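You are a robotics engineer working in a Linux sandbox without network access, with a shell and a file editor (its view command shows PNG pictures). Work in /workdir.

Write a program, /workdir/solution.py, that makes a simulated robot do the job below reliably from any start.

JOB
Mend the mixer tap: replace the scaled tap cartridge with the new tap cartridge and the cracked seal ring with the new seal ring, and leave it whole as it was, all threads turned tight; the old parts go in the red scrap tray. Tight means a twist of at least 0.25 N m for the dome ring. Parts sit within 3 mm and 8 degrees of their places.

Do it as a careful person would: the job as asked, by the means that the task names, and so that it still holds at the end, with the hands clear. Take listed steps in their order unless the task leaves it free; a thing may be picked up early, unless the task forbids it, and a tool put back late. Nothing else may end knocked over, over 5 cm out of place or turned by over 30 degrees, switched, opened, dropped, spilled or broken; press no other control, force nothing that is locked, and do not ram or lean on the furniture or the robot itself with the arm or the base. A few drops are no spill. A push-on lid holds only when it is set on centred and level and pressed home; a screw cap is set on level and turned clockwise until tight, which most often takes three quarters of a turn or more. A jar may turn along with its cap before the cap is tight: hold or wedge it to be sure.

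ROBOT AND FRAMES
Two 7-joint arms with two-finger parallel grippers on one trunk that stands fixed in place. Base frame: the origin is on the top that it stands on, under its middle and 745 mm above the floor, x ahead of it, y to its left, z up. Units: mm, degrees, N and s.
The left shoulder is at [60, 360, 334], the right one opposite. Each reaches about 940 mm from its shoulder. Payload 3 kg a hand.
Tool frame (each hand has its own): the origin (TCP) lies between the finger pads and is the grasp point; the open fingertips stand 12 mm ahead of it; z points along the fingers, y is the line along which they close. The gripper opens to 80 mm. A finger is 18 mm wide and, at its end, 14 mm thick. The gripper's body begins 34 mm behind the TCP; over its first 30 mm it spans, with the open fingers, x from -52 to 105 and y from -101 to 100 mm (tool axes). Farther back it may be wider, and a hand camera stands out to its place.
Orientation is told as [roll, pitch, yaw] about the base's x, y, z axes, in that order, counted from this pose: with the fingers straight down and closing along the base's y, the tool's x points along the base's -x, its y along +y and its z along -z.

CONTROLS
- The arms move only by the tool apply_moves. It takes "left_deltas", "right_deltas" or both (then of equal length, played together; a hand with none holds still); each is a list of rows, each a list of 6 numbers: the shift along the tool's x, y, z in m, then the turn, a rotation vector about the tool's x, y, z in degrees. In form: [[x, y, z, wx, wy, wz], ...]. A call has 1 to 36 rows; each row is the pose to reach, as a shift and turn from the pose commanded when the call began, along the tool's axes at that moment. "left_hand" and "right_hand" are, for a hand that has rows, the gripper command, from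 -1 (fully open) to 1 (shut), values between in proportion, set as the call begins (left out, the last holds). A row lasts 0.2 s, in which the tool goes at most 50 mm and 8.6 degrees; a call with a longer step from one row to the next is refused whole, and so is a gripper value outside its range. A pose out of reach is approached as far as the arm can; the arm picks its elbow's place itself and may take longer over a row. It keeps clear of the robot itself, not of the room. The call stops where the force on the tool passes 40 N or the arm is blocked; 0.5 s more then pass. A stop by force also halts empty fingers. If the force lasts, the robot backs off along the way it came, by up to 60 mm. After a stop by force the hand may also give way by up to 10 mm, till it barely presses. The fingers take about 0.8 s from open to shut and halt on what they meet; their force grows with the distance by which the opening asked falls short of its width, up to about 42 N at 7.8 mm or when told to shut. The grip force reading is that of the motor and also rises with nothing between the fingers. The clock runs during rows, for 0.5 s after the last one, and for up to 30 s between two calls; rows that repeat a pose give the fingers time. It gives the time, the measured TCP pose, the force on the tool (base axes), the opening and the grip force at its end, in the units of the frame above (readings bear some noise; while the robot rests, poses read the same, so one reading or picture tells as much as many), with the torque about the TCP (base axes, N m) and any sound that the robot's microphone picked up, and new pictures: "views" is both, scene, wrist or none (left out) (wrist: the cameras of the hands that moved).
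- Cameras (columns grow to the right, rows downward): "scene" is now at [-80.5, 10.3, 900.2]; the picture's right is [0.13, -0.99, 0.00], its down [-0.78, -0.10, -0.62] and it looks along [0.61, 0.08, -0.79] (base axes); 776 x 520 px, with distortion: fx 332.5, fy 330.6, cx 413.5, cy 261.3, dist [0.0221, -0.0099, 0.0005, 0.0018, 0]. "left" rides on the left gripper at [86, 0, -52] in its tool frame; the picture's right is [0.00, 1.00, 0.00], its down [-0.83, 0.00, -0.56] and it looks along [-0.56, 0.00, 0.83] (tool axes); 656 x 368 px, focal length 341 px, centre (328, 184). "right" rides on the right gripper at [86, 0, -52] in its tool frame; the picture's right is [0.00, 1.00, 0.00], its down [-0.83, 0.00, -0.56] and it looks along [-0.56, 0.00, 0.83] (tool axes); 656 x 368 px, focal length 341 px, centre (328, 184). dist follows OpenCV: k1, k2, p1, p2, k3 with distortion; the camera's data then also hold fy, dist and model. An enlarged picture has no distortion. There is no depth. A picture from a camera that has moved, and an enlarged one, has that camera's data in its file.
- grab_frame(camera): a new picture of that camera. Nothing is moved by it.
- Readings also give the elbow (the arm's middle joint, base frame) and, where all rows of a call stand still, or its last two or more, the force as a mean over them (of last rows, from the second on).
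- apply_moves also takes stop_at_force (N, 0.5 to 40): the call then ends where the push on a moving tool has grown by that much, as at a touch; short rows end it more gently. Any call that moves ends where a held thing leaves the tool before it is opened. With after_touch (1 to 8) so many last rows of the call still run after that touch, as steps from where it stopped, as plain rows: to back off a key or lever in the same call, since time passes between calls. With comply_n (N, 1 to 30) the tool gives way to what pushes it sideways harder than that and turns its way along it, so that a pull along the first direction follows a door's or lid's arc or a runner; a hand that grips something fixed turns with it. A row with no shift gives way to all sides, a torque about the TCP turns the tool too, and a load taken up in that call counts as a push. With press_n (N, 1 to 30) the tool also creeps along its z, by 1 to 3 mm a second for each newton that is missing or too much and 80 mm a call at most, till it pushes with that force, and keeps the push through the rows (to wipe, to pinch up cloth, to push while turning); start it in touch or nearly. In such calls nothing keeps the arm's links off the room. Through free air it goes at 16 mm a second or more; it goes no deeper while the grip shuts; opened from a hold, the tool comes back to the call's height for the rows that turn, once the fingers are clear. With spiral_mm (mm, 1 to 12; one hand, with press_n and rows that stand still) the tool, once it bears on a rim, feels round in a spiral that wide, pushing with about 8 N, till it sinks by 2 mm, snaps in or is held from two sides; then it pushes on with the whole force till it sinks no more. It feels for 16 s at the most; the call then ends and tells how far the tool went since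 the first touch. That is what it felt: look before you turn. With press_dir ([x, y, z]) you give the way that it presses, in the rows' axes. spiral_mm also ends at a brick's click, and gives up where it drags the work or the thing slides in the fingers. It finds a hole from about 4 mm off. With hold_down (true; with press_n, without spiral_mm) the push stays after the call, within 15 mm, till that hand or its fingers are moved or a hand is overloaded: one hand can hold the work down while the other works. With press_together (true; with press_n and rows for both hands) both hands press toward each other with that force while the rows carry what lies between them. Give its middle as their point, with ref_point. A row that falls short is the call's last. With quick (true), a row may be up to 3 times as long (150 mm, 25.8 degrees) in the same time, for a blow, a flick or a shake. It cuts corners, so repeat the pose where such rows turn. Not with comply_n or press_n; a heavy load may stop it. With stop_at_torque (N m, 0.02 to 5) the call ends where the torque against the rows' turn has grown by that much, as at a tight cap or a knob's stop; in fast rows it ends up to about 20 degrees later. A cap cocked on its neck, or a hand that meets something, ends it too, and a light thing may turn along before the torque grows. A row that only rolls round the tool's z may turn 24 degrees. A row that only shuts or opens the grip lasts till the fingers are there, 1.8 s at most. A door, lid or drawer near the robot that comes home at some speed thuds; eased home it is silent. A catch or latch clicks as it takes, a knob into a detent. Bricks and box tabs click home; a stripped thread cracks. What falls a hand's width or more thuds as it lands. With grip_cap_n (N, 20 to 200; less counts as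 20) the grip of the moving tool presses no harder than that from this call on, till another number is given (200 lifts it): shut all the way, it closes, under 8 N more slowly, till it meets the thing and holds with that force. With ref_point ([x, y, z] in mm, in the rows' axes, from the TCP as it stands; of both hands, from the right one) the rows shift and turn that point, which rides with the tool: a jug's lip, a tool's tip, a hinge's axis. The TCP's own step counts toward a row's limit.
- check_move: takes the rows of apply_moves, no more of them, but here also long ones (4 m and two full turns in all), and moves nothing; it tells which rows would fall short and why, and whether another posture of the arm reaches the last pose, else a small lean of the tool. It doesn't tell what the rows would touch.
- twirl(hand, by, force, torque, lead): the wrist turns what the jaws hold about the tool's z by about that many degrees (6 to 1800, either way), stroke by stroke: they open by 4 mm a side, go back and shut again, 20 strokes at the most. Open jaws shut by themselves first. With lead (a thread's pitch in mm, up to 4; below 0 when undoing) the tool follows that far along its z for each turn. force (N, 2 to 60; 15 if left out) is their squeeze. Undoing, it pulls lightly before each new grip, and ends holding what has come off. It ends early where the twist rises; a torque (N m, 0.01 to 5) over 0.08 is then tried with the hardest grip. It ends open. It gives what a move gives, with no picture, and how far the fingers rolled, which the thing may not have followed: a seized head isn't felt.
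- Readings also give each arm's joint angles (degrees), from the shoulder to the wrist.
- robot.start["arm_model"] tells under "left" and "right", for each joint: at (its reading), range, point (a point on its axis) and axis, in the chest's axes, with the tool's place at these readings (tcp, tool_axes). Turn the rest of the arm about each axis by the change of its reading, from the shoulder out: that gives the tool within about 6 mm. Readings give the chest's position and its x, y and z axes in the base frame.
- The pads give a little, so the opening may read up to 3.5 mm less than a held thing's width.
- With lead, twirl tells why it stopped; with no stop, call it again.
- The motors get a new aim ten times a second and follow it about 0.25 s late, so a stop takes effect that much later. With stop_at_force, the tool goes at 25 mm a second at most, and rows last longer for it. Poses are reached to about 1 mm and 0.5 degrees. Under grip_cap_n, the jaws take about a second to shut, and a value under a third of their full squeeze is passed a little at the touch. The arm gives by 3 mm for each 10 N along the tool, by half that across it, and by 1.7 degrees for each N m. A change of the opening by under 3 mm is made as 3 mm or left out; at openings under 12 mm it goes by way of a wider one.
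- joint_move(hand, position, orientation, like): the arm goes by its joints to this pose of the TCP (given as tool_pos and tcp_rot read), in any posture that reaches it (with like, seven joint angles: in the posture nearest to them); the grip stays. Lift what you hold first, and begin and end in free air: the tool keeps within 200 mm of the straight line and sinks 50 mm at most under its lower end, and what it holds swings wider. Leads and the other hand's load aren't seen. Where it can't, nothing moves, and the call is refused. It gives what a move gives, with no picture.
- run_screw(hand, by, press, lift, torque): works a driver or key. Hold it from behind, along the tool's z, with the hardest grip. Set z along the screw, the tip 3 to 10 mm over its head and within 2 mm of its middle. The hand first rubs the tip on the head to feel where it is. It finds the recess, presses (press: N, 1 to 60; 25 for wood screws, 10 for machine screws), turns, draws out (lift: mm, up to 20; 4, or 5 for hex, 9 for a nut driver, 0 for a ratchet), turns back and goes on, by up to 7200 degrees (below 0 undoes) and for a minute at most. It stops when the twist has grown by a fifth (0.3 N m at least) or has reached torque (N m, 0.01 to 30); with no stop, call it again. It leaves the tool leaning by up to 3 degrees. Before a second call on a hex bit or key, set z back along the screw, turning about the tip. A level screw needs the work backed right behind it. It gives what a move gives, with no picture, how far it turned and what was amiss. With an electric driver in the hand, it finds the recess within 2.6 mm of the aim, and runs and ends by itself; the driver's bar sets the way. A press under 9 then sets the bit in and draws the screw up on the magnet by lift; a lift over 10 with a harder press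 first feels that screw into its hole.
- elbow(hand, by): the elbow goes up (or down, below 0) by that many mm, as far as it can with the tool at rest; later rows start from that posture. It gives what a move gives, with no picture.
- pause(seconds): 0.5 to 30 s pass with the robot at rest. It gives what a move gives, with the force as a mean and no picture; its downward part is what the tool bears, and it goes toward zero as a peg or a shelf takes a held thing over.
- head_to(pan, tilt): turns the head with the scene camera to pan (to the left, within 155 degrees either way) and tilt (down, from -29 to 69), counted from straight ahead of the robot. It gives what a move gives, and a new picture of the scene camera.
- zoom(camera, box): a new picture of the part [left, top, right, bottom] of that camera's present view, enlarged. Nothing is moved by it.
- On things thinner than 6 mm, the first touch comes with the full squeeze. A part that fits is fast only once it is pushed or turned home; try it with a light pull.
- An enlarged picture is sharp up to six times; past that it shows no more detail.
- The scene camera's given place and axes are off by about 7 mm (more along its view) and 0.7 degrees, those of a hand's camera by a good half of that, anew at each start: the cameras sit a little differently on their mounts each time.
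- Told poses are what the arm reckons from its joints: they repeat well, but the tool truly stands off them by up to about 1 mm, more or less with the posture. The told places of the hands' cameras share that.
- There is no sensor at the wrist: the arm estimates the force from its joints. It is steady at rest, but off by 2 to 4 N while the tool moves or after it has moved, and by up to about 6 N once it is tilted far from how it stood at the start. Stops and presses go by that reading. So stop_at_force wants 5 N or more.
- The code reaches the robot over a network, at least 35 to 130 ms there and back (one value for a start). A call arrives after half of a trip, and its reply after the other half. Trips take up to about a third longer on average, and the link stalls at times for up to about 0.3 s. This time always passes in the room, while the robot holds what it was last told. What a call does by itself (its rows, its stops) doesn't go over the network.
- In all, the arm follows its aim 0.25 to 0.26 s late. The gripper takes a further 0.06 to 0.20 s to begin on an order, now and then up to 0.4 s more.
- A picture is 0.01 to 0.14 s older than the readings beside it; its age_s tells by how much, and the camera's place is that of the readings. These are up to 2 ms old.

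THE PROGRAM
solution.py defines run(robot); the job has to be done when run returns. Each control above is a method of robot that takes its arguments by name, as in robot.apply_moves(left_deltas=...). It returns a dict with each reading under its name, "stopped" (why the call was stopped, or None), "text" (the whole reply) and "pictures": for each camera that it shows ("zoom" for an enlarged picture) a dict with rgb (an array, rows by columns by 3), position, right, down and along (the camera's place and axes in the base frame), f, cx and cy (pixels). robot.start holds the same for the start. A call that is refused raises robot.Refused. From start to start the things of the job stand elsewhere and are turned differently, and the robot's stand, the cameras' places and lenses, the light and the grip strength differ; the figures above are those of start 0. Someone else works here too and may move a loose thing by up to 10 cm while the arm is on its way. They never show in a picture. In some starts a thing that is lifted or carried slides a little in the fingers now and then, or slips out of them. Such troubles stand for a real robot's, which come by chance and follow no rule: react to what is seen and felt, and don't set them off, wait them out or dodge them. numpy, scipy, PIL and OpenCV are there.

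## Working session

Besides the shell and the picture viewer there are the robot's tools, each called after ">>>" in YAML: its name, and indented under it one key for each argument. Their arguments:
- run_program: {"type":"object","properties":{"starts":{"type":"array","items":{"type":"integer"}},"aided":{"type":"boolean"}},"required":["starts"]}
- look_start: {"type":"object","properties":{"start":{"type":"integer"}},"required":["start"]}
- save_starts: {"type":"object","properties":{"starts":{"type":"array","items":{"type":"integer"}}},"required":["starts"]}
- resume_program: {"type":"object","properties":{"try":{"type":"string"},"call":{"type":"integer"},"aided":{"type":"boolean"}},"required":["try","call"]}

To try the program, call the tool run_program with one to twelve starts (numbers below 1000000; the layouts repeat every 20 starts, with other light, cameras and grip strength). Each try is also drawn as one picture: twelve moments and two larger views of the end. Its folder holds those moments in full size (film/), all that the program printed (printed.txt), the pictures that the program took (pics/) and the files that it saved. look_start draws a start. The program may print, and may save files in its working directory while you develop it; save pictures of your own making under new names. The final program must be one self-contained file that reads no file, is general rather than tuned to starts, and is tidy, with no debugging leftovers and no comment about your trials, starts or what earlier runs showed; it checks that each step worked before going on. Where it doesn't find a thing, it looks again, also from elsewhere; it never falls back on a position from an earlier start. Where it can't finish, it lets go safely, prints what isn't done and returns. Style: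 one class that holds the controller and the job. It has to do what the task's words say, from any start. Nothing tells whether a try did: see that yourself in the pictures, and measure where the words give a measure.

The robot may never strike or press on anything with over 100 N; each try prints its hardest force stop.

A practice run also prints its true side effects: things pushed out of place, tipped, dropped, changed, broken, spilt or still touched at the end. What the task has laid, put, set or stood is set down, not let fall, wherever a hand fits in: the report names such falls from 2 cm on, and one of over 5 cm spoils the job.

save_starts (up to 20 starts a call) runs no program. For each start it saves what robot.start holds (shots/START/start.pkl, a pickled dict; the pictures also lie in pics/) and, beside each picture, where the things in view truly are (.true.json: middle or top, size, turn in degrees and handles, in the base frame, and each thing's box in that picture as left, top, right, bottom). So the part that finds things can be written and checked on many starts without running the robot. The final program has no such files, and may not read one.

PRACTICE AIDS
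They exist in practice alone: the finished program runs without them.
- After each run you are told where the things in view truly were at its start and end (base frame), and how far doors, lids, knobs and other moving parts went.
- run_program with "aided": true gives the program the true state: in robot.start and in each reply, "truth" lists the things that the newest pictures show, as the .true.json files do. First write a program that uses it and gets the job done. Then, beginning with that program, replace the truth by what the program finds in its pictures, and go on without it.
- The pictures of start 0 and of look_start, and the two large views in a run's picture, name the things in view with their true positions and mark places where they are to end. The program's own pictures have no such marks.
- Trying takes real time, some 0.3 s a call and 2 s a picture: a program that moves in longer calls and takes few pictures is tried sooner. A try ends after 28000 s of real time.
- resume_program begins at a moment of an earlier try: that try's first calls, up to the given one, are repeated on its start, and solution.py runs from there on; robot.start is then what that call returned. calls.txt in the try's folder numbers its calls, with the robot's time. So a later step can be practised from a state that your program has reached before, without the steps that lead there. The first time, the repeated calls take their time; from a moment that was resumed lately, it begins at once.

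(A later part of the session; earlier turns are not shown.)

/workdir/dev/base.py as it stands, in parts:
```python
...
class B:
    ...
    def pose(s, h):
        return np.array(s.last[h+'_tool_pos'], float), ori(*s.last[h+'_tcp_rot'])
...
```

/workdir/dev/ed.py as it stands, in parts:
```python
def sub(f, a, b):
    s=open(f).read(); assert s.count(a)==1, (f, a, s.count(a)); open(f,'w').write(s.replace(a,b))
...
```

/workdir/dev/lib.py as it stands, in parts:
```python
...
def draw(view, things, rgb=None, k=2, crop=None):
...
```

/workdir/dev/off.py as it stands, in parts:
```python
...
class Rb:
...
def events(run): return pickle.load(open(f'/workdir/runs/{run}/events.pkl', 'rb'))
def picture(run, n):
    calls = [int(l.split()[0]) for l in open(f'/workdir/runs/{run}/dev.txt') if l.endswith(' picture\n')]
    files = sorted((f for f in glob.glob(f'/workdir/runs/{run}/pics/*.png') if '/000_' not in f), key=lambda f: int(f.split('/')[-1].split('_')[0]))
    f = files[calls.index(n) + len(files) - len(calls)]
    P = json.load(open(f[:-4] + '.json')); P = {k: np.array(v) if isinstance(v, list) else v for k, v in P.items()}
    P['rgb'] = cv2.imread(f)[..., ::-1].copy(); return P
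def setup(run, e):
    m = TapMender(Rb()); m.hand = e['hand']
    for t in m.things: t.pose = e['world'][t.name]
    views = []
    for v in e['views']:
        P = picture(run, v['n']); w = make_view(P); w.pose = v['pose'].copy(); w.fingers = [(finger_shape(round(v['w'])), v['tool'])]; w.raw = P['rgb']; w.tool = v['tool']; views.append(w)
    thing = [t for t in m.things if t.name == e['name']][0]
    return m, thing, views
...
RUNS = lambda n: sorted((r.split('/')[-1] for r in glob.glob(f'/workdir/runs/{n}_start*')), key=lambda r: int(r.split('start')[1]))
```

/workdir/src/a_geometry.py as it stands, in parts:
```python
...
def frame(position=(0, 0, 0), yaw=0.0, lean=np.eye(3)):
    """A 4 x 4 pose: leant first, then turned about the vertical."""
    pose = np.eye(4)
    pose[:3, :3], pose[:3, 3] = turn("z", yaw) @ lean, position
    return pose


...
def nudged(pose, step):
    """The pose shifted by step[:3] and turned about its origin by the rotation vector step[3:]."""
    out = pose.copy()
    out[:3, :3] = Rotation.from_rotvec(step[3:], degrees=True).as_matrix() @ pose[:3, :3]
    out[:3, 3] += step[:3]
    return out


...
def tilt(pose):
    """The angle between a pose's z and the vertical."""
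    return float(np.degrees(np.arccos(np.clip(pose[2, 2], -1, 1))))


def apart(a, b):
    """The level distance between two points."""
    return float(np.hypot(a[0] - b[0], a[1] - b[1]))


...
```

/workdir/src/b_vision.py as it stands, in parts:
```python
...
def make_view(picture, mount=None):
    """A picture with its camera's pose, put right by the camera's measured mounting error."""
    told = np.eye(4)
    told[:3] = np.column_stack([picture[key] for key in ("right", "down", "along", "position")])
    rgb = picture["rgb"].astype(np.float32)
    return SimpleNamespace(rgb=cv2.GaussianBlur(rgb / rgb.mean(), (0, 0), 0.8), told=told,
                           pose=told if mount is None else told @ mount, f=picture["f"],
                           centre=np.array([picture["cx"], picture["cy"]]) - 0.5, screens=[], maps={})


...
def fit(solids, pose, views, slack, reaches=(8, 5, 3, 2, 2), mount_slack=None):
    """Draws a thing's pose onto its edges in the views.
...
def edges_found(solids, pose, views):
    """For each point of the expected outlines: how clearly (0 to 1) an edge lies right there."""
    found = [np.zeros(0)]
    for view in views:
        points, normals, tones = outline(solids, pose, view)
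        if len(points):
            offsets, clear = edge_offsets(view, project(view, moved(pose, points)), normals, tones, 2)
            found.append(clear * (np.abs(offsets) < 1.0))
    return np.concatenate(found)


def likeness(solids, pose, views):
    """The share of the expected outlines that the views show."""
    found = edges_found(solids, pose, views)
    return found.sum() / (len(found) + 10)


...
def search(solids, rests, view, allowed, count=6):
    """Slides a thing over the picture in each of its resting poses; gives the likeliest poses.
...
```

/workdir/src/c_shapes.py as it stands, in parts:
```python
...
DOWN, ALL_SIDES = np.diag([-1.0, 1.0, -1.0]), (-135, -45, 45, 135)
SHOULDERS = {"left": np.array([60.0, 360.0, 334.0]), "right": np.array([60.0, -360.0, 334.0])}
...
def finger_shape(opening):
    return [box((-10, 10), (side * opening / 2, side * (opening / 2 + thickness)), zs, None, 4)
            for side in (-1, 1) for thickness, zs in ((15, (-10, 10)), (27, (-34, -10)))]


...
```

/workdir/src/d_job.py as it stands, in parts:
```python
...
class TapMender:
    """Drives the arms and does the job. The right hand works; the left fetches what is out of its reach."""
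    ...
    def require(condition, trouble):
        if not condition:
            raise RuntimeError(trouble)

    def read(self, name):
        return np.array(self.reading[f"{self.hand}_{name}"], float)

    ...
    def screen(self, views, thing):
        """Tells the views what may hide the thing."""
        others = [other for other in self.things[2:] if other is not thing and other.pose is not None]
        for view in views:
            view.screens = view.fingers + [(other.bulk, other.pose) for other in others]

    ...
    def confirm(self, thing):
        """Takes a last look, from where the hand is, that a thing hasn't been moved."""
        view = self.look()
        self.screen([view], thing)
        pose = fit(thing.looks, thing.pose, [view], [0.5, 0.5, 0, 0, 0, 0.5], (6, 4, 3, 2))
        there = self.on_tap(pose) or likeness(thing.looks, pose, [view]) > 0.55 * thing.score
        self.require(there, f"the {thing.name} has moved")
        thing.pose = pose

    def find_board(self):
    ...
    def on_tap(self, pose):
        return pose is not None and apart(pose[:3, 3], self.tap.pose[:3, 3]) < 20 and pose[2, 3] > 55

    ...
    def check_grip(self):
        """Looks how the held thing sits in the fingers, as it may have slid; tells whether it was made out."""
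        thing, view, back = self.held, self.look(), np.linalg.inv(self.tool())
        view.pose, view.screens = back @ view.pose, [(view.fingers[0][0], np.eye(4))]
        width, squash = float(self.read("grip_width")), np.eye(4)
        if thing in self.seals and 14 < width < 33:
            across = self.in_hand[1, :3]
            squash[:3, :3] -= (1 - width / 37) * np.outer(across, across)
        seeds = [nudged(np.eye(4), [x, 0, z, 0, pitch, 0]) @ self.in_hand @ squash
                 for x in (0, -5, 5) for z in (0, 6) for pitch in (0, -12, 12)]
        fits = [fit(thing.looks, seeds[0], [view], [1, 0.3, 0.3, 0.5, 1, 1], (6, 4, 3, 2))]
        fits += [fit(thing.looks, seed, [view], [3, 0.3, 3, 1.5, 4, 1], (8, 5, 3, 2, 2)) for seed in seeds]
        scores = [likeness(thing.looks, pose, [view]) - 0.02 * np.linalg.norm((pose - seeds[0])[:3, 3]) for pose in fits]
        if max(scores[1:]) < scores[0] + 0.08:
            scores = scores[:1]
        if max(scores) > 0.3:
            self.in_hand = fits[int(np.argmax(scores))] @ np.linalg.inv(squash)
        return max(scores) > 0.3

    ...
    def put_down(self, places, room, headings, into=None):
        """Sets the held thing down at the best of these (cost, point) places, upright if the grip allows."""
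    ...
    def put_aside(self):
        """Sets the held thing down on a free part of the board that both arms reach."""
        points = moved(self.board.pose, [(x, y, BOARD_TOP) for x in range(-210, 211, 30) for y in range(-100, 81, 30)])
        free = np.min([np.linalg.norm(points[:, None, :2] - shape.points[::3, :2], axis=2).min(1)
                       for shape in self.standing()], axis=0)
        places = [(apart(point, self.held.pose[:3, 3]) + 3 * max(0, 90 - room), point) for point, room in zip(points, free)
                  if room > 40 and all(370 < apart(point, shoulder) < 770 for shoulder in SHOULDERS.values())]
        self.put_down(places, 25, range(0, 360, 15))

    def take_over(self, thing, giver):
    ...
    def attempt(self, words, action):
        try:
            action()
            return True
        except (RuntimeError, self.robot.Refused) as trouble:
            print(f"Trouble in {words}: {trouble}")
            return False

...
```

```bash
cd /workdir; grep -v '^    ' runs/055_start33/dev.txt | cut -c1-200 | tail -32 | head -20; echo; grep -v '^    ' runs/055_start36/dev.txt | cut -c1-200 | sed -n '/scrap old seal/,/refit new cart/p'
```

```text
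# put_down scrap tray (call 108 t184.3)
  choose [0.0s] [524.0, 38.0, 79.0, 130.7, 0.0, 0.0]
  confirm [0.0s] scrap tray p [558.6, 55.2, 11.5] yaw 25.8 tilt 0.0 like 0.77
  check_grip [0.3s] old cartridge: True diff [-0.1, -0.1, 0.0] rot [-0.2, -0.2, -0.2] like 0.38 p [523.2, 39.1, 44.4] yaw 41.3 tilt 0.4
  spot [6.0s] old cartridge: p [524.2, 38.7, 15.8] yaw 39.1 tilt 0.0 like [0.45, 0.58] tint -0.10
# recover old seal ring (call 119 t198.6)
  spot [0.1s] old seal ring: p [524.0, 38.3, 47.3] yaw 39.2 tilt 0.0 like [0.52, 0.6] tint -0.08
# scrap old seal ring (call 123 t208.7)
  spot [0.1s] scrap tray: p [558.6, 55.5, 11.8] yaw 25.7 tilt 0.0 like [0.67, 0.87]
  spot [0.1s] old seal ring: p [524.0, 38.5, 47.2] yaw 39.2 tilt 0.0 like [0.52, 0.57] tint -0.08
# pick_up old seal ring (call 131 t217.6)
  choose [0.1s] [524.0, 38.5, 55.2, 144.2, 0.0, 0.0]
  confirm [0.0s] old seal ring p [524.0, 38.4, 47.2] yaw 39.2 tilt 0.0 like 0.54
# put_down scrap tray (call 138 t229.8)
  choose [0.2s] [593.6, 72.3, 29.3, 205.7, 0.0, 0.0]
  !! confirm: the scrap tray has moved
  !! put_down: the scrap tray has moved
  !! scrap: the scrap tray has moved
# free_hand (call 140 t233.4)
# put_down (call 141 t236.3)

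# scrap old seal ring (call 122 t206.9)
  spot [0.1s] scrap tray: p [673.7, 89.9, 11.6] yaw 45.3 tilt 0.0 like [0.82, 0.87]
  spot [0.1s] old seal ring: p [646.2, 62.3, 48.1] yaw 46.4 tilt 0.0 like [0.66, 0.54] tint -0.10
# pick_up old seal ring (call 130 t215.5)
  choose [0.1s] [646.2, 62.3, 56.1, 61.4, 0.0, 0.0]
  !! confirm: the old seal ring has moved
  !! pick_up: the old seal ring has moved
  !! scrap: the old seal ring has moved
# free_hand (call 133 t220.3)
# scrap old seal ring (call 134 t222.8)
  spot [0.1s] scrap tray: p [673.8, 90.1, 12.3] yaw 45.2 tilt 0.0 like [0.87, 0.84]
  spot [0.1s] old seal ring: p [646.2, 62.9, 48.2] yaw 46.4 tilt 0.0 like [0.47, 0.64] tint -0.10
# pick_up old seal ring (call 143 t232.3)
  choose [0.1s] [646.2, 62.9, 56.2, 121.4, 0.0, 0.0]
  confirm [0.0s] old seal ring p [646.2, 62.9, 48.2] yaw 46.4 tilt 0.0 like 0.52
# put_down scrap tray (call 150 t246.0)
  choose [0.2s] [701.5, 118.0, 29.8, 225.2, 0.0, 0.0]
  !! confirm: the scrap tray has moved
  !! put_down: the scrap tray has moved
  !! scrap: the scrap tray has moved
# free_hand (call 152 t250.5)
# put_down (call 153 t253.3)
  choose [0.5s] [551.1, 184.0, 25.5, 180.0, 0.0, 0.0]
# scrap old seal ring (call 158 t265.9)
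  spot [0.1s] scrap tray: p [674.0, 89.6, 12.5] yaw 45.3 tilt 0.0 like [0.82, 0.87]
  spot [0.1s] old seal ring: p [551.4, 183.1, 12.9] yaw 105.1 tilt 0.0 like [0.51, 0.56] tint -0.07
# pick_up old seal ring (call 167 t277.1)
  choose [0.1s] [551.4, 183.1, 24.6, 165.1, 0.0, 0.0]
  confirm [0.0s] old seal ring p [551.2, 183.4, 12.9] yaw 105.1 tilt 0.0 like 0.50
# put_down scrap tray (call 174 t289.3)
  choose [0.2s] [701.7, 117.6, 30.0, 225.3, 0.0, 0.0]
  !! confirm: the scrap tray has moved
  !! put_down: the scrap tray has moved
  !! scrap: the scrap tray has moved
# free_hand (call 176 t292.7)
# put_down (call 177 t295.5)
  choose [0.5s] [551.1, 184.0, 25.5, 180.0, 0.0, 0.0]
# scrap old seal ring (call 182 t308.2)
  spot [0.1s] scrap tray: p [673.8, 89.8, 12.0] yaw 45.2 tilt 0.0 like [0.83, 0.87]
  spot [0.1s] old seal ring: p [551.6, 183.7, 12.4] yaw 119.8 tilt 0.0 like [0.49, 0.57] tint -0.07
# pick_up old seal ring (call 191 t319.5)
  choose [0.1s] [551.6, 183.7, 24.1, 164.8, 0.0, 0.0]
  confirm [0.0s] old seal ring p [551.7, 183.6, 12.4] yaw 119.8 tilt 0.0 like 0.49
# put_down scrap tray (call 198 t331.4)
  choose [0.2s] [700.8, 117.0, 29.5, 225.2, 0.0, 0.0]
  confirm [0.0s] scrap tray p [674.1, 90.1, 12.0] yaw 45.2 tilt 0.0 like 0.50
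  calibrate [1.6s] p [501.3, 21.2, 0.0] yaw 45.4 tilt 0.0 like 0.40 mount [0.5, -0.0, -10.7]
  spot [0.1s] old seal ring: p [703.3, 116.8, 16.9] yaw -179.8 tilt 0.0 like [0.76, 0.72] tint -0.09
# refit new cartridge (call 225 t378.8)
```

```bash
cd /workdir; cat dev/off.py; ls runs/055_start33/pics | tail -8; grep -h 'confirm.*scrap tray' runs/055_start*/dev.txt | cut -c1-140
```

```text
"""offline replay of logged looks"""
import pickle, json, time
exec(open("/workdir/dev/lib.py").read())
exec(src('abcd'))
_NAMES = {'lever': 'tap lever', 'dome ring': 'dome ring', 'old cartridge': 'scaled tap cartridge', 'new cartridge': 'tap cartridge',
          'old seal ring': 'cracked seal ring', 'new seal ring': 'seal ring', 'scrap tray': 'scrap tray', 'tap': 'tap body', 'leaflet': 'mixer tap leaflet', 'board': 'mixer tap board'}
_MID = {'lever': (0, -32.6, 16), 'dome ring': (0, 0, 12), 'old cartridge': (0, -1.5, 34), 'new cartridge': (0, -1.5, 34), 'old seal ring': (0, 0, 3), 'new seal ring': (0, 0, 3),
        'scrap tray': (0, 0, 12.5), 'tap': (0, -26.7, 54), 'leaflet': (0, 0, 133), 'board': (0, -15, 11)}
class Rb:
    start = {}; Refused = KeyError
    def check_move(s, **k): return {'text': 'ok'}
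def events(run): return pickle.load(open(f'/workdir/runs/{run}/events.pkl', 'rb'))
def picture(run, n):
    calls = [int(l.split()[0]) for l in open(f'/workdir/runs/{run}/dev.txt') if l.endswith(' picture\n')]
    files = sorted((f for f in glob.glob(f'/workdir/runs/{run}/pics/*.png') if '/000_' not in f), key=lambda f: int(f.split('/')[-1].split('_')[0]))
    f = files[calls.index(n) + len(files) - len(calls)]
    P = json.load(open(f[:-4] + '.json')); P = {k: np.array(v) if isinstance(v, list) else v for k, v in P.items()}
    P['rgb'] = cv2.imread(f)[..., ::-1].copy(); return P
def setup(run, e):
    m = TapMender(Rb()); m.hand = e['hand']
    for t in m.things: t.pose = e['world'][t.name]
    views = []
    for v in e['views']:
        P = picture(run, v['n']); w = make_view(P); w.pose = v['pose'].copy(); w.fingers = [(finger_shape(round(v['w'])), v['tool'])]; w.raw = P['rgb']; w.tool = v['tool']; views.append(w)
    thing = [t for t in m.things if t.name == e['name']][0]
    return m, thing, views
def err(e, pose):
    t = e['truth'].get(_NAMES[e['name']])
    return None if pose is None or not t else np.round(moved(pose, _MID[e['name']]) - t['centre'], 1)
RUNS = lambda n: sorted((r.split('/')[-1] for r in glob.glob(f'/workdir/runs/{n}_start*')), key=lambda r: int(r.split('start')[1]))
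155_right.json
155_right.png
158_right.json
158_right.png
161_right.json
161_right.png
168_right.json
168_right.png
  confirm [0.0s] scrap tray p [603.1, 89.1, 12.2] yaw 45.0 tilt 0.0 like 0.80
  confirm [0.0s] scrap tray p [603.1, 89.1, 12.2] yaw 45.0 tilt 0.0 like 0.60
  confirm [0.0s] scrap tray p [593.1, 69.7, 12.2] yaw 45.8 tilt 0.0 like 0.78
  confirm [0.0s] scrap tray p [593.3, 70.0, 12.1] yaw 45.9 tilt 0.0 like 0.72
  confirm [0.0s] scrap tray p [579.3, 51.1, 12.1] yaw 141.5 tilt 0.0 like 0.84
  confirm [0.0s] scrap tray p [579.8, 51.3, 12.2] yaw 141.5 tilt 0.0 like 0.59
  confirm [0.0s] scrap tray p [567.7, 125.7, 12.1] yaw 45.5 tilt 0.0 like 0.78
  confirm [0.0s] scrap tray p [568.4, 125.7, 12.1] yaw 45.4 tilt 0.0 like 0.71
  confirm [0.0s] scrap tray p [586.5, 115.3, 12.7] yaw 55.3 tilt 0.0 like 0.62
  confirm [0.0s] scrap tray p [587.1, 115.5, 12.2] yaw 55.2 tilt 0.0 like 0.72
  confirm [0.0s] scrap tray p [602.6, 89.8, 11.9] yaw 45.7 tilt 0.0 like 0.72
  confirm [0.0s] scrap tray p [603.5, 89.5, 12.3] yaw 45.7 tilt 0.0 like 0.69
  confirm [0.0s] scrap tray p [674.3, 90.0, 11.4] yaw 45.1 tilt 0.0 like 0.77
  confirm [0.0s] scrap tray p [674.5, 90.2, 11.5] yaw 45.1 tilt 0.0 like 0.72
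  confirm [0.0s] scrap tray p [558.6, 55.2, 11.5] yaw 25.8 tilt 0.0 like 0.77
  !! confirm: the scrap tray has moved
  confirm [0.0s] scrap tray p [603.9, 159.5, 12.4] yaw 44.8 tilt 0.0 like 0.61
  confirm [0.0s] scrap tray p [603.6, 159.8, 11.9] yaw 44.8 tilt 0.0 like 0.59
  confirm [0.0s] scrap tray p [674.0, 88.3, 12.2] yaw 44.5 tilt 0.0 like 0.80
  confirm [0.0s] scrap tray p [673.7, 89.1, 12.2] yaw 44.6 tilt 0.0 like 0.59
  confirm [0.0s] scrap tray p [673.8, 89.7, 11.8] yaw 45.3 tilt 0.0 like 0.79
  !! confirm: the scrap tray has moved
  !! confirm: the scrap tray has moved
  confirm [0.0s] scrap tray p [674.1, 90.1, 12.0] yaw 45.2 tilt 0.0 like 0.50
  confirm [0.0s] scrap tray p [561.9, 67.7, 12.4] yaw 131.9 tilt 0.0 like 0.74
  confirm [0.0s] scrap tray p [561.8, 67.6, 12.3] yaw 131.9 tilt 0.0 like 0.58
```

```bash
cd /workdir; cat > dev/t10.py <<'E'
exec(open('/workdir/dev/off.py').read())
ims=[]
for run,n in (('055_start33',140),('055_start36',152),('055_start36',133),('055_start26',None)):
    if n is None:
        n=[e for e in events(run) if e['kind']=='confirm' and e['name']=='scrap tray'][-1]['views'][0]['n']
    P=picture(run,n); ims.append(P['rgb'])
cv2.imwrite('/workdir/v.png', np.vstack([np.hstack(ims[:2]),np.hstack(ims[2:])])[...,::-1])
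E
python3 dev/t10.py && echo ok; grep -n '^def draw' -A14 dev/lib.py
```

```text
ok
5:def draw(view, things, rgb=None, k=2, crop=None):
6-    im = cv2.resize(np.clip(view.rgb*115, 0, 255).astype(np.uint8) if rgb is None else rgb, None, fx=k, fy=k, interpolation=cv2.INTER_CUBIC)
7-    allp = []
8-    for solids, pose in things:
9-        pts, n, t = outline(solids, pose, view)
10-        if not len(pts): continue
11-        px = project(view, moved(pose, pts)); off, cl = edge_offsets(view, px, n, t, 2); allp.append(px)
12-        for p, o, c in zip(px, off, cl):
13-            q = ((p + .5)*k - .5); cv2.circle(im, (int(q[0]*16), int(q[1]*16)), 14, (0, 255, 0) if abs(o) < 1 and c > .5 else (255, 0, 255), -1, cv2.LINE_AA, 4)
14-    if crop and not allp: return im[:2*crop, :2*crop].copy()
15-    if crop and allp:
16-        c = (np.concatenate(allp).mean(0)*k).astype(int); im = cv2.copyMakeBorder(im, crop, crop, crop, crop, 0)[c[1]:c[1]+2*crop, c[0]:c[0]+2*crop]
17-    return np.ascontiguousarray(im)
18-def undist(P):
19-    P=dict(P); K=np.array([[P['f'],0,P['cx']-.5],[0,P['fy'],P['cy']-.5],[0,0,1]]); N=K.copy(); N[1,1]=P['f']
```

View /workdir/v.png

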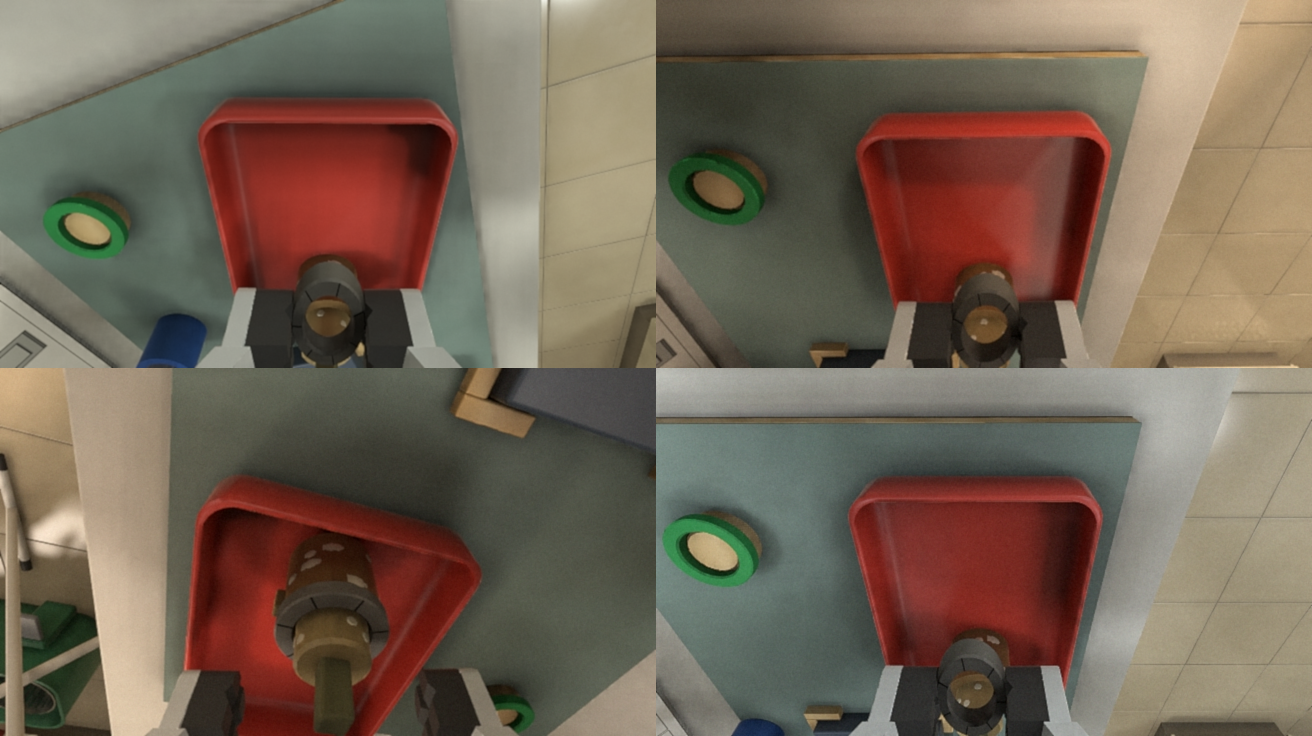

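```bash
cd /workdir; cat > dev/t10.py <<'E'
exec(open('/workdir/dev/off.py').read())
import re
ims=[]
def toolat(run,n):
    L=[l for l in open(f'/workdir/runs/{run}/dev.txt') if re.match(r'    \d+ t',l) and int(l.split()[0])<n][-1]
    a=re.search(r'-> (\[.*?\]) (\[.*?\]).* w ([\d.]+)',L); 
    return frame(eval(a[1]),0,Rotation.from_euler('xyz',eval(a[2]),degrees=True).as_matrix()@DOWN), float(a[3])
for run,n,name in (('055_start33',140,'scrap tray'),('055_start36',152,'scrap tray'),('055_start36',176,'scrap tray'),('055_start36',133,'old seal ring')):
    ev=[e for e in events(run) if e['views'] and e['views'][0]['n']<n and e['hand']=='right']
    e=ev[-1]; v0=e['views'][0]; mount=np.linalg.inv(make_view(picture(run,v0['n'])).told)@v0['pose']
    m=TapMender(Rb())
    for t in m.things: t.pose=e['world'][t.name]
    th=[t for t in m.things if t.name==name][0]
    if e['name']==name: th.pose=e['pose']
    P=picture(run,n); v=make_view(P,mount); tool,w=toolat(run,n); v.fingers=[(finger_shape(round(w)),tool)]
    m.screen([v],th)
    p=fit(th.looks,th.pose,[v],[.5,.5,0,0,0,.5],(6,4,3,2)); q=fit(th.looks,th.pose,[v],[2,2,2,0,0,2],(6,4,3,2))
    print(run,n,np.round(mount[:3,3],1),likeness(th.looks,p,[v]).round(2),likeness(th.looks,q,[v]).round(2),np.round((q-th.pose)[:3,3],1),len(edges_found(th.looks,p,[v])))
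    ims.append(draw(v,[(th.looks,p)],P['rgb'],2,320))
cv2.imwrite('/workdir/v.png', np.vstack([np.hstack(ims[:2]),np.hstack(ims[2:])])[...,::-1])
E
python3 dev/t10.py && echo ok
```

```text
055_start33 140 [-0.3  2.6  6.9] 0.33 0.68 [ 0.7  0.4 -1. ] 83
055_start36 152 [-0.5 -1.7  4. ] 0.46 0.72 [-0.1 -0.2 -1.1] 85
055_start36 176 [-0.5 -1.7  4. ] 0.44 0.74 [ 0.   0.1 -1. ] 89
055_start36 133 [-0.5 -1.7  4. ] 0.24 0.55 [-0.2  0.7  0.5] 53
ok
```

```bash
cd /workdir; for s in 30 37 34; do echo == $s; grep -v '^    ' runs/055_start$s/dev.txt | cut -c1-190 | sed -n '/refit new seal/,/refit dome/p' | grep -v 'refit_tap\|choose\|new cartridge'; done; for s in 31 32; do echo == $s;  grep -v '^    ' runs/055_start$s/dev.txt | cut -c1-160 | sed -n '/refit dome/,$p' | grep -v 'refit_tap\|choose\|new cartridge\|seal'; done
```

```text
== 30
# refit new seal ring (call 177 t295.1)
# fit_seal (call 177 t295.1)
  spot [0.1s] new seal ring: p [541.9, 202.4, 20.3] yaw -0.2 tilt 0.0 like [0.72, 0.63] tint 0.14
# pick_up new seal ring (call 185 t305.4)
  confirm [0.0s] new seal ring p [542.0, 202.3, 20.3] yaw -0.2 tilt 0.0 like 0.69
# put_down (call 192 t316.2)
  spot [0.1s] new seal ring: p [460.6, 163.8, 12.6] yaw -15.0 tilt 0.0 like [0.83, 0.79] tint 0.14
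# pick_up new seal ring (call 201 t332.0)
  confirm [0.0s] new seal ring p [460.5, 163.4, 12.6] yaw -15.0 tilt 0.0 like 0.78
  check_grip [0.2s] new seal ring: False diff [0.0, 0.0, 0.0] rot [0.0, 0.0, 0.0] like 0.12 p [432.9, 22.3, 144.2] yaw 15.5 tilt 0.2
  !! fit_seal: the new seal ring doesn't sit right in the fingers
  !! refit: the new seal ring doesn't sit right in the fingers
# free_hand (call 210 t346.3)
# put_down (call 211 t349.4)
# refit new seal ring (call 216 t362.5)
# fit_seal (call 216 t362.5)
  spot [0.1s] new seal ring: p [479.1, 186.0, 12.2] yaw 45.1 tilt 0.0 like [0.8, 0.84] tint 0.13
# pick_up new seal ring (call 225 t374.1)
  confirm [0.0s] new seal ring p [479.2, 185.9, 12.2] yaw 45.1 tilt 0.0 like 0.81
  check_grip [0.1s] new seal ring: True diff [-0.2, -0.1, -0.0] rot [-0.0, -0.0, -0.0] like 0.14 p [432.8, 22.9, 143.7] yaw 15.5 tilt 0.3
# insert (call 236 t390.5)
  check_grip [0.1s] new seal ring: True diff [0.3, -0.2, 0.0] rot [-0.0, -0.2, -0.0] like 0.45 p [433.4, 22.4, 120.0] yaw 15.5 tilt 0.1
  spot [0.1s] new seal ring: p [433.3, 22.5, 96.6] yaw 15.6 tilt 0.0 like [0.52, 0.62] tint 0.12
# refit dome ring (call 246 t402.9)
== 37
# refit new seal ring (call 176 t297.2)
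# fit_seal (call 176 t297.2)
  spot [0.1s] new seal ring: p [541.2, 201.5, 20.4] yaw 0.1 tilt 0.0 like [0.77, 0.73] tint 0.12
# pick_up new seal ring (call 184 t308.4)
  confirm [0.0s] new seal ring p [541.2, 201.1, 20.4] yaw 0.1 tilt 0.0 like 0.67
# put_down (call 191 t319.6)
  spot [0.1s] new seal ring: p [440.7, -113.5, 12.5] yaw -45.0 tilt 0.0 like [0.81, 0.83] tint 0.12
# pick_up new seal ring (call 200 t340.0)
  confirm [0.0s] new seal ring p [440.5, -113.8, 12.5] yaw -45.0 tilt 0.0 like 0.73
  check_grip [0.2s] new seal ring: False diff [0.0, 0.0, 0.0] rot [0.0, 0.0, 0.0] like 0.03 p [431.4, 21.6, 144.1] yaw 0.7 tilt 0.2
  !! fit_seal: the new seal ring doesn't sit right in the fingers
  !! refit: the new seal ring doesn't sit right in the fingers
# free_hand (call 209 t353.8)
# put_down (call 210 t356.9)
# refit new seal ring (call 214 t368.3)
# fit_seal (call 214 t368.3)
  spot [0.1s] new seal ring: p [441.0, -113.9, 12.5] yaw -45.0 tilt 0.0 like [0.83, 0.82] tint 0.12
# pick_up new seal ring (call 223 t380.0)
  confirm [0.0s] new seal ring p [440.5, -114.2, 12.5] yaw -45.0 tilt 0.0 like 0.74
  check_grip [0.1s] new seal ring: True diff [3.4, 0.0, -2.2] rot [0.1, -0.1, 0.0] like 0.09 p [434.4, 18.6, 146.2] yaw 0.8 tilt 0.4
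# insert (call 234 t398.6)
  check_grip [0.1s] new seal ring: True diff [-3.9, -0.0, 2.6] rot [-0.0, -2.1, -0.0] like 0.62 p [428.8, 23.4, 117.7] yaw 0.7 tilt 2.1
  spot [0.1s] new seal ring: p [431.9, 19.6, 96.3] yaw 0.7 tilt 0.0 like [0.58, 0.48] tint 0.12
# refit dome ring (call 244 t412.0)
== 34
# refit new seal ring (call 176 t289.6)
# fit_seal (call 176 t289.6)
  spot [0.1s] new seal ring: p [541.5, 271.5, 20.4] yaw -0.1 tilt 0.0 like [0.74, 0.73] tint 0.11
# pick_up new seal ring (call 184 t299.4)
  !! confirm: the new seal ring has moved
  !! pick_up: the new seal ring has moved
  !! fit_seal: the new seal ring has moved
  !! refit: the new seal ring has moved
# free_hand (call 187 t303.1)
# refit new seal ring (call 188 t306.2)
# fit_seal (call 188 t306.2)
  spot [0.1s] new seal ring: p [541.6, 270.6, 20.8] yaw -0.1 tilt 0.0 like [0.62, 0.66] tint 0.10
# pick_up new seal ring (call 197 t318.2)
  confirm [0.0s] new seal ring p [542.0, 271.1, 20.8] yaw -0.1 tilt 0.0 like 0.67
# put_down (call 204 t327.5)
  spot [0.1s] new seal ring: p [482.6, 253.8, 12.6] yaw -29.9 tilt 0.0 like [0.78, 0.81] tint 0.10
# pick_up new seal ring (call 213 t344.2)
  confirm [0.0s] new seal ring p [482.9, 253.6, 12.6] yaw -29.9 tilt 0.0 like 0.66
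  check_grip [0.1s] new seal ring: True diff [0.5, 0.0, 0.0] rot [-0.0, -0.2, -0.2] like 0.13 p [433.3, 90.1, 143.9] yaw -44.0 tilt 0.3
# insert (call 224 t362.3)
  check_grip [0.1s] new seal ring: True diff [-0.9, 0.1, 1.0] rot [-0.1, -0.8, -0.0] like 0.62 p [431.4, 91.4, 119.8] yaw -44.0 tilt 0.7
  spot [0.1s] new seal ring: p [433.0, 91.1, 95.6] yaw -44.1 tilt 0.0 like [0.5, 0.63] tint 0.13
# refit dome ring (call 234 t374.3)
== 31
# refit dome ring (call 261 t458.1)
# fit_dome (call 261 t458.1)
  spot [0.1s] dome ring: p [291.0, -9.2, 11.9] yaw -135.0 tilt 0.0 like [0.68, 0.7]
# pick_up dome ring (call 269 t467.9)
  confirm [0.0s] dome ring p [291.0, -9.3, 11.9] yaw -135.0 tilt 0.0 like 0.69
  !! fit_dome: the dome ring slipped out of the fingers
  !! refit: the dome ring slipped out of the fingers
# free_hand (call 277 t481.4)
# recover dome ring (call 281 t490.4)
  spot [1.2s] dome ring: p [295.4, -3.9, 12.1] yaw 0.7 tilt 0.0 like [0.74, 0.64]
  spot [0.1s] dome ring: p [294.9, -3.5, 12.4] yaw 0.6 tilt 0.0 like [0.69, 0.68]
# refit dome ring (call 290 t506.6)
# fit_dome (call 290 t506.6)
  spot [0.1s] dome ring: p [295.0, -3.5, 12.2] yaw 0.4 tilt 0.0 like [0.68, 0.72]
# pick_up dome ring (call 298 t517.1)
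  confirm [0.0s] dome ring p [295.0, -3.5, 12.2] yaw 0.4 tilt 0.0 like 0.65
# insert (call 306 t532.6)
  check_grip [0.2s] dome ring: True diff [-0.8, -0.0, 1.6] rot [-0.3, 0.0, -0.0] like 0.66 p [430.1, 20.0, 138.5] yaw 60.7 tilt 0.6
# tighten (call 311 t541.3)
  confirm [0.0s] dome ring p [430.5, 20.8, 90.3] yaw 60.7 tilt 0.4 like 0.72
  spot [0.1s] dome ring: p [431.0, 21.0, 86.0] yaw 45.9 tilt 0.0 like [0.64, 0.72]
# refit lever (call 355 t618.3)
# fit_lever (call 355 t618.3)
  spot [0.1s] lever: p [333.4, -92.2, 12.2] yaw 15.7 tilt 0.0 like [0.57, 0.53]
# pick_up lever (call 363 t628.2)
  confirm [0.0s] lever p [333.4, -92.4, 12.2] yaw 15.1 tilt 0.0 like 0.69
  !! fit_lever: the lever slipped out of the fingers
  !! refit: the lever slipped out of the fingers
# free_hand (call 371 t641.0)
# recover lever (call 373 t644.0)
  spot [4.3s] lever: p [362.5, -79.8, 11.9] yaw 26.3 tilt 0.0 like [0.59, 0.65]
  spot [7.2s] lever: p [362.1, -79.4, 12.1] yaw 27.1 tilt 0.0 like [0.67, 0.61]
# refit lever (call 382 t660.0)
# fit_lever (call 382 t660.0)
  spot [0.1s] lever: p [361.8, -79.6, 11.4] yaw 27.1 tilt 0.0 like [0.69, 0.55]
# pick_up lever (call 390 t678.3)
  confirm [0.0s] lever p [362.2, -79.3, 11.4] yaw 27.1 tilt 0.0 like 0.70
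# insert (call 398 t693.8)
  check_grip [0.2s] lever: True diff [-0.9, 0.1, -0.0] rot [0.1, 0.2, 0.3] like 0.47 p [431.2, 22.2, 141.2] yaw 43.7 tilt 0.4
  spot [0.1s] lever: p [431.1, 21.0, 115.0] yaw 44.4 tilt 0.0 like [0.72, 0.72]
  spot [0.1s] scrap tray: p [603.3, 89.4, 12.3] yaw 45.7 tilt 0.0 like [0.82, 0.85]
  spot [0.1s] old cartridge: p [576.4, 61.5, 16.2] yaw 46.5 tilt 0.0 like [0.63, 0.69] tint -0.15
== 32
# refit dome ring (call 264 t456.9)
# fit_dome (call 264 t456.9)
  spot [0.1s] dome ring: p [362.0, -6.8, 11.9] yaw -134.8 tilt 0.0 like [0.63, 0.68]
# pick_up dome ring (call 272 t466.1)
  confirm [0.0s] dome ring p [362.0, -6.8, 11.9] yaw -134.8 tilt 0.0 like 0.65
  !! fit_dome: the dome ring slipped out of the fingers
  !! refit: the dome ring slipped out of the fingers
# free_hand (call 280 t478.3)
# recover dome ring (call 284 t487.4)
  spot [1.1s] dome ring: p [364.2, -4.0, 11.7] yaw 0.0 tilt 0.0 like [0.67, 0.58]
  spot [0.1s] dome ring: p [364.4, -4.4, 11.6] yaw 0.1 tilt 0.0 like [0.64, 0.7]
# refit dome ring (call 293 t502.8)
# fit_dome (call 293 t502.8)
  spot [0.1s] dome ring: p [364.3, -4.4, 11.6] yaw 0.3 tilt 0.0 like [0.63, 0.69]
# pick_up dome ring (call 301 t512.9)
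  confirm [0.0s] dome ring p [364.0, -4.6, 11.6] yaw 0.3 tilt 0.0 like 0.61
# insert (call 309 t528.4)
  check_grip [0.2s] dome ring: True diff [0.5, -0.1, 0.1] rot [-0.1, -0.2, -0.0] like 0.60 p [502.2, 21.8, 139.9] yaw 70.8 tilt 0.5
# tighten (call 314 t536.9)
  confirm [0.0s] dome ring p [502.2, 21.7, 90.2] yaw 70.8 tilt 0.1 like 0.62
  spot [0.1s] dome ring: p [502.4, 21.7, 85.9] yaw 45.2 tilt 0.0 like [0.64, 0.64]
# refit lever (call 350 t598.2)
# fit_lever (call 350 t598.2)
  spot [0.1s] lever: p [404.2, -91.1, 11.7] yaw 14.7 tilt 0.0 like [0.69, 0.65]
# pick_up lever (call 358 t607.3)
  confirm [0.0s] lever p [404.1, -91.3, 11.7] yaw 14.6 tilt 0.0 like 0.69
# insert (call 366 t622.3)
  check_grip [0.2s] lever: True diff [-0.4, -0.0, 1.6] rot [-0.5, -2.5, -0.3] like 0.62 p [502.2, 22.3, 139.7] yaw 44.3 tilt 2.5
  spot [0.1s] lever: p [502.8, 22.1, 114.7] yaw 43.8 tilt 0.0 like [0.73, 0.73]
  spot [0.1s] scrap tray: p [674.7, 89.9, 11.6] yaw 45.0 tilt 0.0 like [0.82, 0.82]
  spot [0.1s] old cartridge: p [647.4, 62.7, 15.5] yaw 44.5 tilt 0.0 like [0.69, 0.61] tint -0.15
```

```bash
cd /workdir; cat > dev/t11.py <<'E'
exec(open('/workdir/dev/off.py').read())
ims=[]
for run in RUNS('055'):
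    for k,e in enumerate([e for e in events(run) if e['kind']=='grip' and e['name']=='new seal ring']):
        m,th,(v,)=setup(run,e); w=e['views'][0]['w']
        if not 14<w<33: continue
        v.screens=[(v.fingers[0][0],np.eye(4))]; ih=e['pose']
        squash=np.eye(4); a=ih[1,:3]; squash[:3,:3]-=(1-w/37)*np.outer(a,a)
        p=fit(th.looks,ih@squash,[v],[1,.3,.3,.5,1,1],(6,4,3,2))
        print(run,k,w,round(likeness(th.looks,p,[v]),2),len(edges_found(th.looks,p,[v])),np.round((p-ih)[:3,3],1))
        im=draw(v,[(th.looks,p)],v.raw,3,160); cv2.putText(im,run[-2:],(5,20),0,.7,(255,255,0),2); ims.append(im)
ims=ims[:12]
cv2.imwrite('/workdir/v.png', np.vstack([np.hstack(ims[i:i+4]) for i in (0,4,8)])[...,::-1])
E
python3 dev/t11.py && echo ok
```

```text
055_start26 0 18.5 0.5 83 [0.4 0.1 0. ]
055_start27 0 17.2 0.5 85 [-0.2 -0.1 -0. ]
055_start28 0 17.9 0.49 88 [-0.1  0.1 -0. ]
055_start29 0 16.8 0.32 82 [0.2 0.  0. ]
055_start30 0 17.8 0.31 88 [-0.6 -0.1 -0.1]
055_start30 1 17.6 0.37 88 [-0.2 -0.1 -0. ]
055_start31 0 17.0 0.5 88 [ 0.9 -0.   0.1]
055_start32 0 17.8 0.49 88 [ 0.3 -0.1  0. ]
055_start34 0 18.2 0.59 88 [0.5 0.  0. ]
055_start35 0 17.7 0.46 77 [-0.1  0.1 -0. ]
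055_start36 0 17.9 0.35 88 [ 1.7 -0.1  0.2]
055_start37 1 16.9 0.33 88 [ 0.1  0.  -0. ]
ok
```

View /workdir/v.png

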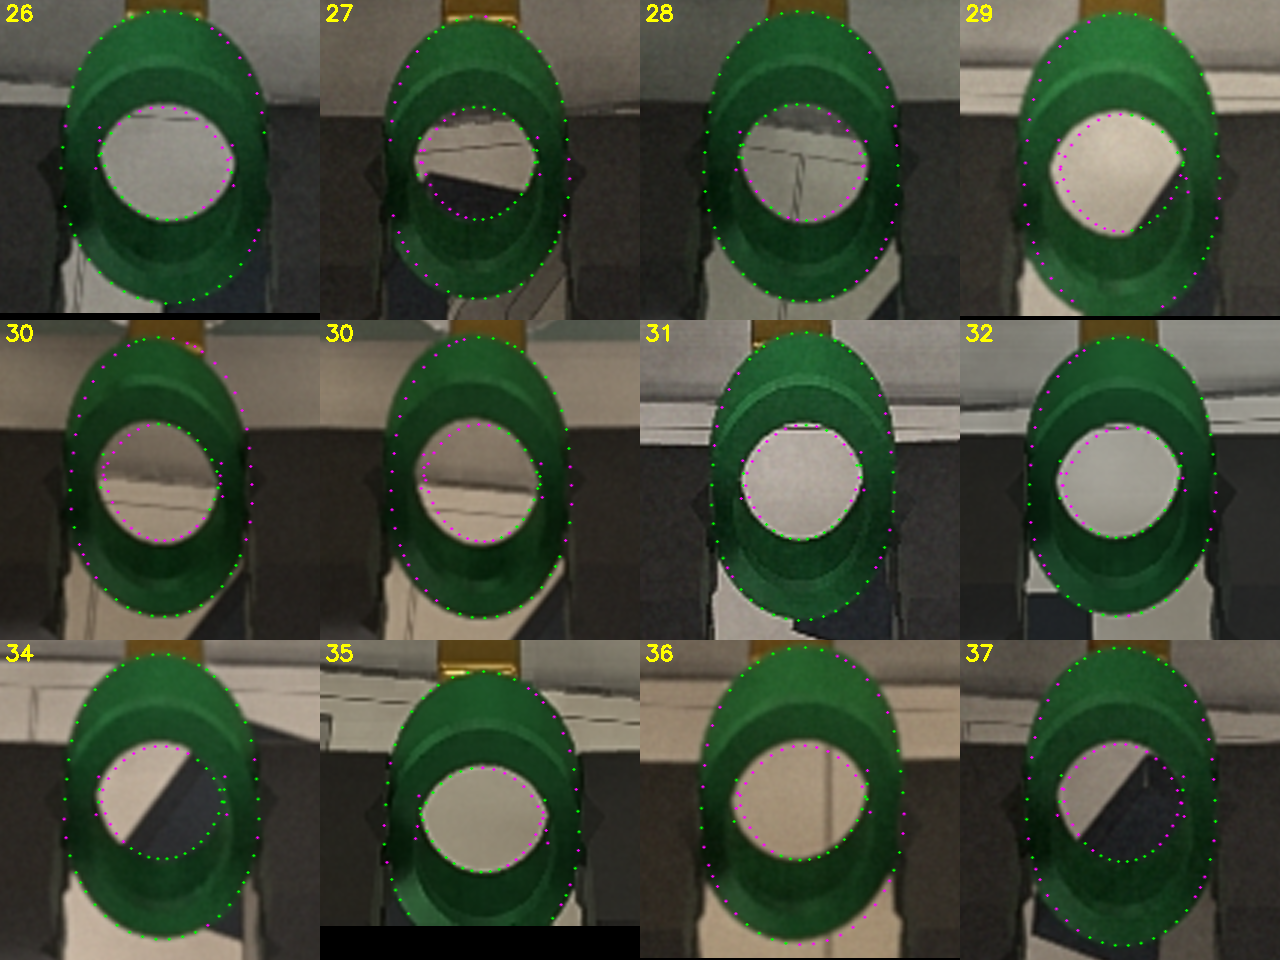

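```bash
cd /workdir; cp -r src dev/src_bak2; cat dev/ed.py; cat > dev/e18.py <<'E'
exec(open('/workdir/dev/ed.py').read())
sub(B, "- 0.5, screens=[], maps={})", "- 0.5, leeway=1.0, screens=[], maps={})")
sub(B, """normals, tones, 2)
            found.append(clear * (np.abs(offsets) < 1.0))""", """normals, tones, 2 * view.leeway)
            found.append(clear * (np.abs(offsets) < view.leeway))""")
sub(D, """            across = self.in_hand[1, :3]
""", """            across, view.leeway = self.in_hand[1, :3], 2.5
""")
sub(D, """        pose = fit(thing.looks, thing.pose, [view], [0.5, 0.5, 0, 0, 0, 0.5], (6, 4, 3, 2))
        there = self.on_tap(pose) or likeness(thing.looks, pose, [view]) > 0.55 * thing.score
        self.require(there, f"the {thing.name} has moved")
        thing.pose = pose
""", """        fits = [fit(thing.looks, thing.pose, [view], slack, (6, 4, 3, 2))
                for slack in ([0.5, 0.5, 0, 0, 0, 0.5], [2, 2, 2, 0, 0, 2])]
        there = any(likeness(thing.looks, pose, [view]) > 0.55 * thing.score for pose in fits
                    if np.linalg.norm((pose - fits[0])[:3, 3]) < 3)
        self.require(there or self.on_tap(thing.pose), f"the {thing.name} has moved")
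        thing.pose = fits[0]
""")
sub(D, '''        """Sets the held thing down on a free part of the board that both arms reach."""''',
       '''        """Sets the held thing down on a free part of the board, if possible one that both arms reach."""''')
sub(D, """        places = [(apart(point, self.held.pose[:3, 3]) + 3 * max(0, 90 - room), point) for point, room in zip(points, free)
                  if room > 40 and all(370 < apart(point, shoulder) < 770 for shoulder in SHOULDERS.values())]
        self.put_down(places, 25, range(0, 360, 15))
""", """        places = []
        for point, room in zip(points[free > 22], free[free > 22]):
            misses = sum(not 370 < apart(point, shoulder) < 770 for shoulder in SHOULDERS.values())
            cost = apart(point, self.held.pose[:3, 3]) + 3 * max(0, 90 - room)
            places.append((cost + 2000 * (room <= 40) + 2500 * misses, point))
        self.put_down(places, 25, range(0, 360, 15))
""")
sub(D, "        except (RuntimeError, self.robot.Refused) as trouble:", "        except Exception as trouble:")
E
python3 dev/e18.py && cat > dev/t11.py <<'E'
exec(open('/workdir/dev/off.py').read())
for run in RUNS('055')+RUNS('046'):
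    for k,e in enumerate([e for e in events(run) if e['kind']=='grip' and e['name']=='new seal ring']):
        m,th,(v,)=setup(run,e); w=e['views'][0]['w']
        if not 14<w<33: continue
        out=[]
        for off in ([0,0,0,0,0,0],[4,0,0,0,0,0],[0,0,-5,0,10,0],[0,0,0,25,0,0],[14,0,8,0,0,0]):
            tool=v.tool; pose0=tool@v.pose
            m.held=th; m.in_hand=nudged(np.eye(4),[0,0,0,0,0,0])@nudged(e['pose'],off); m.reading={m.hand+'_grip_width':w}
            m.tool=lambda: tool
            def look():
                x=SimpleNamespace(**vars(v)); x.pose=pose0.copy(); return x
            m.look=look
            ok=m.check_grip(); d=(m.in_hand-e['pose'])[:3,3]
            out.append(f"{int(ok)} {np.round(d,1)} {tilt(np.linalg.inv(e['pose'])@m.in_hand):.0f}")
        v.leeway=2.5; v.screens=[(v.fingers[0][0],np.eye(4))]; ih=e['pose']; squash=np.eye(4); a=ih[1,:3]; squash[:3,:3]-=(1-w/37)*np.outer(a,a)
        p=fit(th.looks,ih@squash,[v],[1,.3,.3,.5,1,1],(6,4,3,2))
        print(run[-2:],round(likeness(th.looks,p,[v]),2),' | '.join(out))
E
python3 dev/t11.py
```

```text
def sub(f, a, b):
    s=open(f).read(); assert s.count(a)==1, (f, a, s.count(a)); open(f,'w').write(s.replace(a,b))
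A='/workdir/src/a_geometry.py'; B='/workdir/src/b_vision.py'; C='/workdir/src/c_shapes.py'; D='/workdir/src/d_job.py'; W='/workdir/dev/wrap.py'
26 0.81 1 [0.4 0.1 0. ] 0 | 1 [ 1.7  0.1 -0.3] 0 | 1 [ 1.1  0.1 -0.4] 1 | 0 [0. 0. 0.] 25 | 0 [14.  0.  8.] 0
27 0.76 1 [-0.2 -0.1 -0. ] 0 | 1 [ 1.6 -0.2 -1.3] 1 | 1 [ 0.7 -0.2 -0.7] 0 | 0 [0. 0. 0.] 25 | 0 [14.  0.  8.] 0
28 0.83 1 [-0.1  0.1 -0. ] 0 | 1 [ 1.5  0.2 -1.3] 0 | 1 [ 0.9  0.2 -0.8] 1 | 0 [0. 0. 0.] 25 | 0 [14.  0.  8.] 0
29 0.6 1 [ 0.7 -0.1 -0.5] 2 | 1 [ 2.6 -0.1 -1.7] 1 | 1 [ 2.  -0.1 -1.4] 1 | 0 [0. 0. 0.] 25 | 0 [14.  0.  8.] 0
30 0.68 1 [-0.6 -0.1 -0.1] 0 | 1 [ 2.4 -0.2 -2.2] 1 | 1 [ 1.2 -0.1 -1.7] 1 | 0 [0. 0. 0.] 25 | 0 [14.  0.  8.] 0
30 0.62 1 [ 3.2 -0.2 -2.3] 1 | 1 [ 2.4 -0.2 -2. ] 1 | 1 [ 1.4 -0.2 -1.2] 2 | 0 [0. 0. 0.] 25 | 0 [14.  0.  8.] 0
31 0.85 1 [ 0.9 -0.   0.1] 0 | 1 [ 2.1 -0.  -0.3] 0 | 1 [ 2.4  0.  -0.9] 1 | 0 [0. 0. 0.] 25 | 0 [14.  0.  8.] 0
32 0.79 1 [ 0.3 -0.1  0. ] 0 | 1 [ 1.5 -0.2 -0.7] 1 | 1 [ 0.9 -0.2 -0.3] 1 | 0 [0. 0. 0.] 25 | 0 [14.  0.  8.] 0
34 0.8 1 [0.5 0.  0. ] 0 | 1 [ 1.9 -0.  -0.3] 0 | 1 [ 1.3  0.  -0.4] 1 | 0 [0. 0. 0.] 25 | 0 [14.  0.  8.] 0
35 0.77 1 [-0.1  0.1 -0. ] 0 | 1 [ 2.3  0.1 -1.5] 1 | 1 [ 1.7  0.1 -1.1] 1 | 0 [0. 0. 0.] 25 | 0 [14.  0.  8.] 0
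36 0.79 1 [ 1.7 -0.1  0.2] 0 | 1 [ 3.1 -0.1 -0.1] 0 | 1 [ 2.7 -0.  -0.1] 1 | 0 [0. 0. 0.] 25 | 0 [14.  0.  8.] 0
37 0.8 1 [ 0.1  0.  -0. ] 0 | 1 [ 2.9  0.  -1.9] 0 | 1 [ 2.3 -0.  -1.5] 1 | 0 [0. 0. 0.] 25 | 0 [14.  0.  8.] 0
20 0.82 1 [-0.2 -0.  -0. ] 0 | 1 [ 1.6 -0.1 -1.5] 0 | 1 [ 1.1 -0.1 -1.1] 1 | 0 [0. 0. 0.] 25 | 0 [14.  0.  8.] 0
23 0.79 1 [1.1 0.1 0.1] 0 | 1 [ 2.4  0.1 -0.2] 0 | 1 [ 1.7  0.1 -0.1] 1 | 0 [0. 0. 0.] 25 | 0 [14.  0.  8.] 0
25 0.83 1 [ 0.4 -0.2  0. ] 0 | 1 [ 2.  -0.2 -1.1] 0 | 1 [ 1.4 -0.2 -0.7] 1 | 0 [0. 0. 0.] 25 | 0 [14.  0.  8.] 0
```

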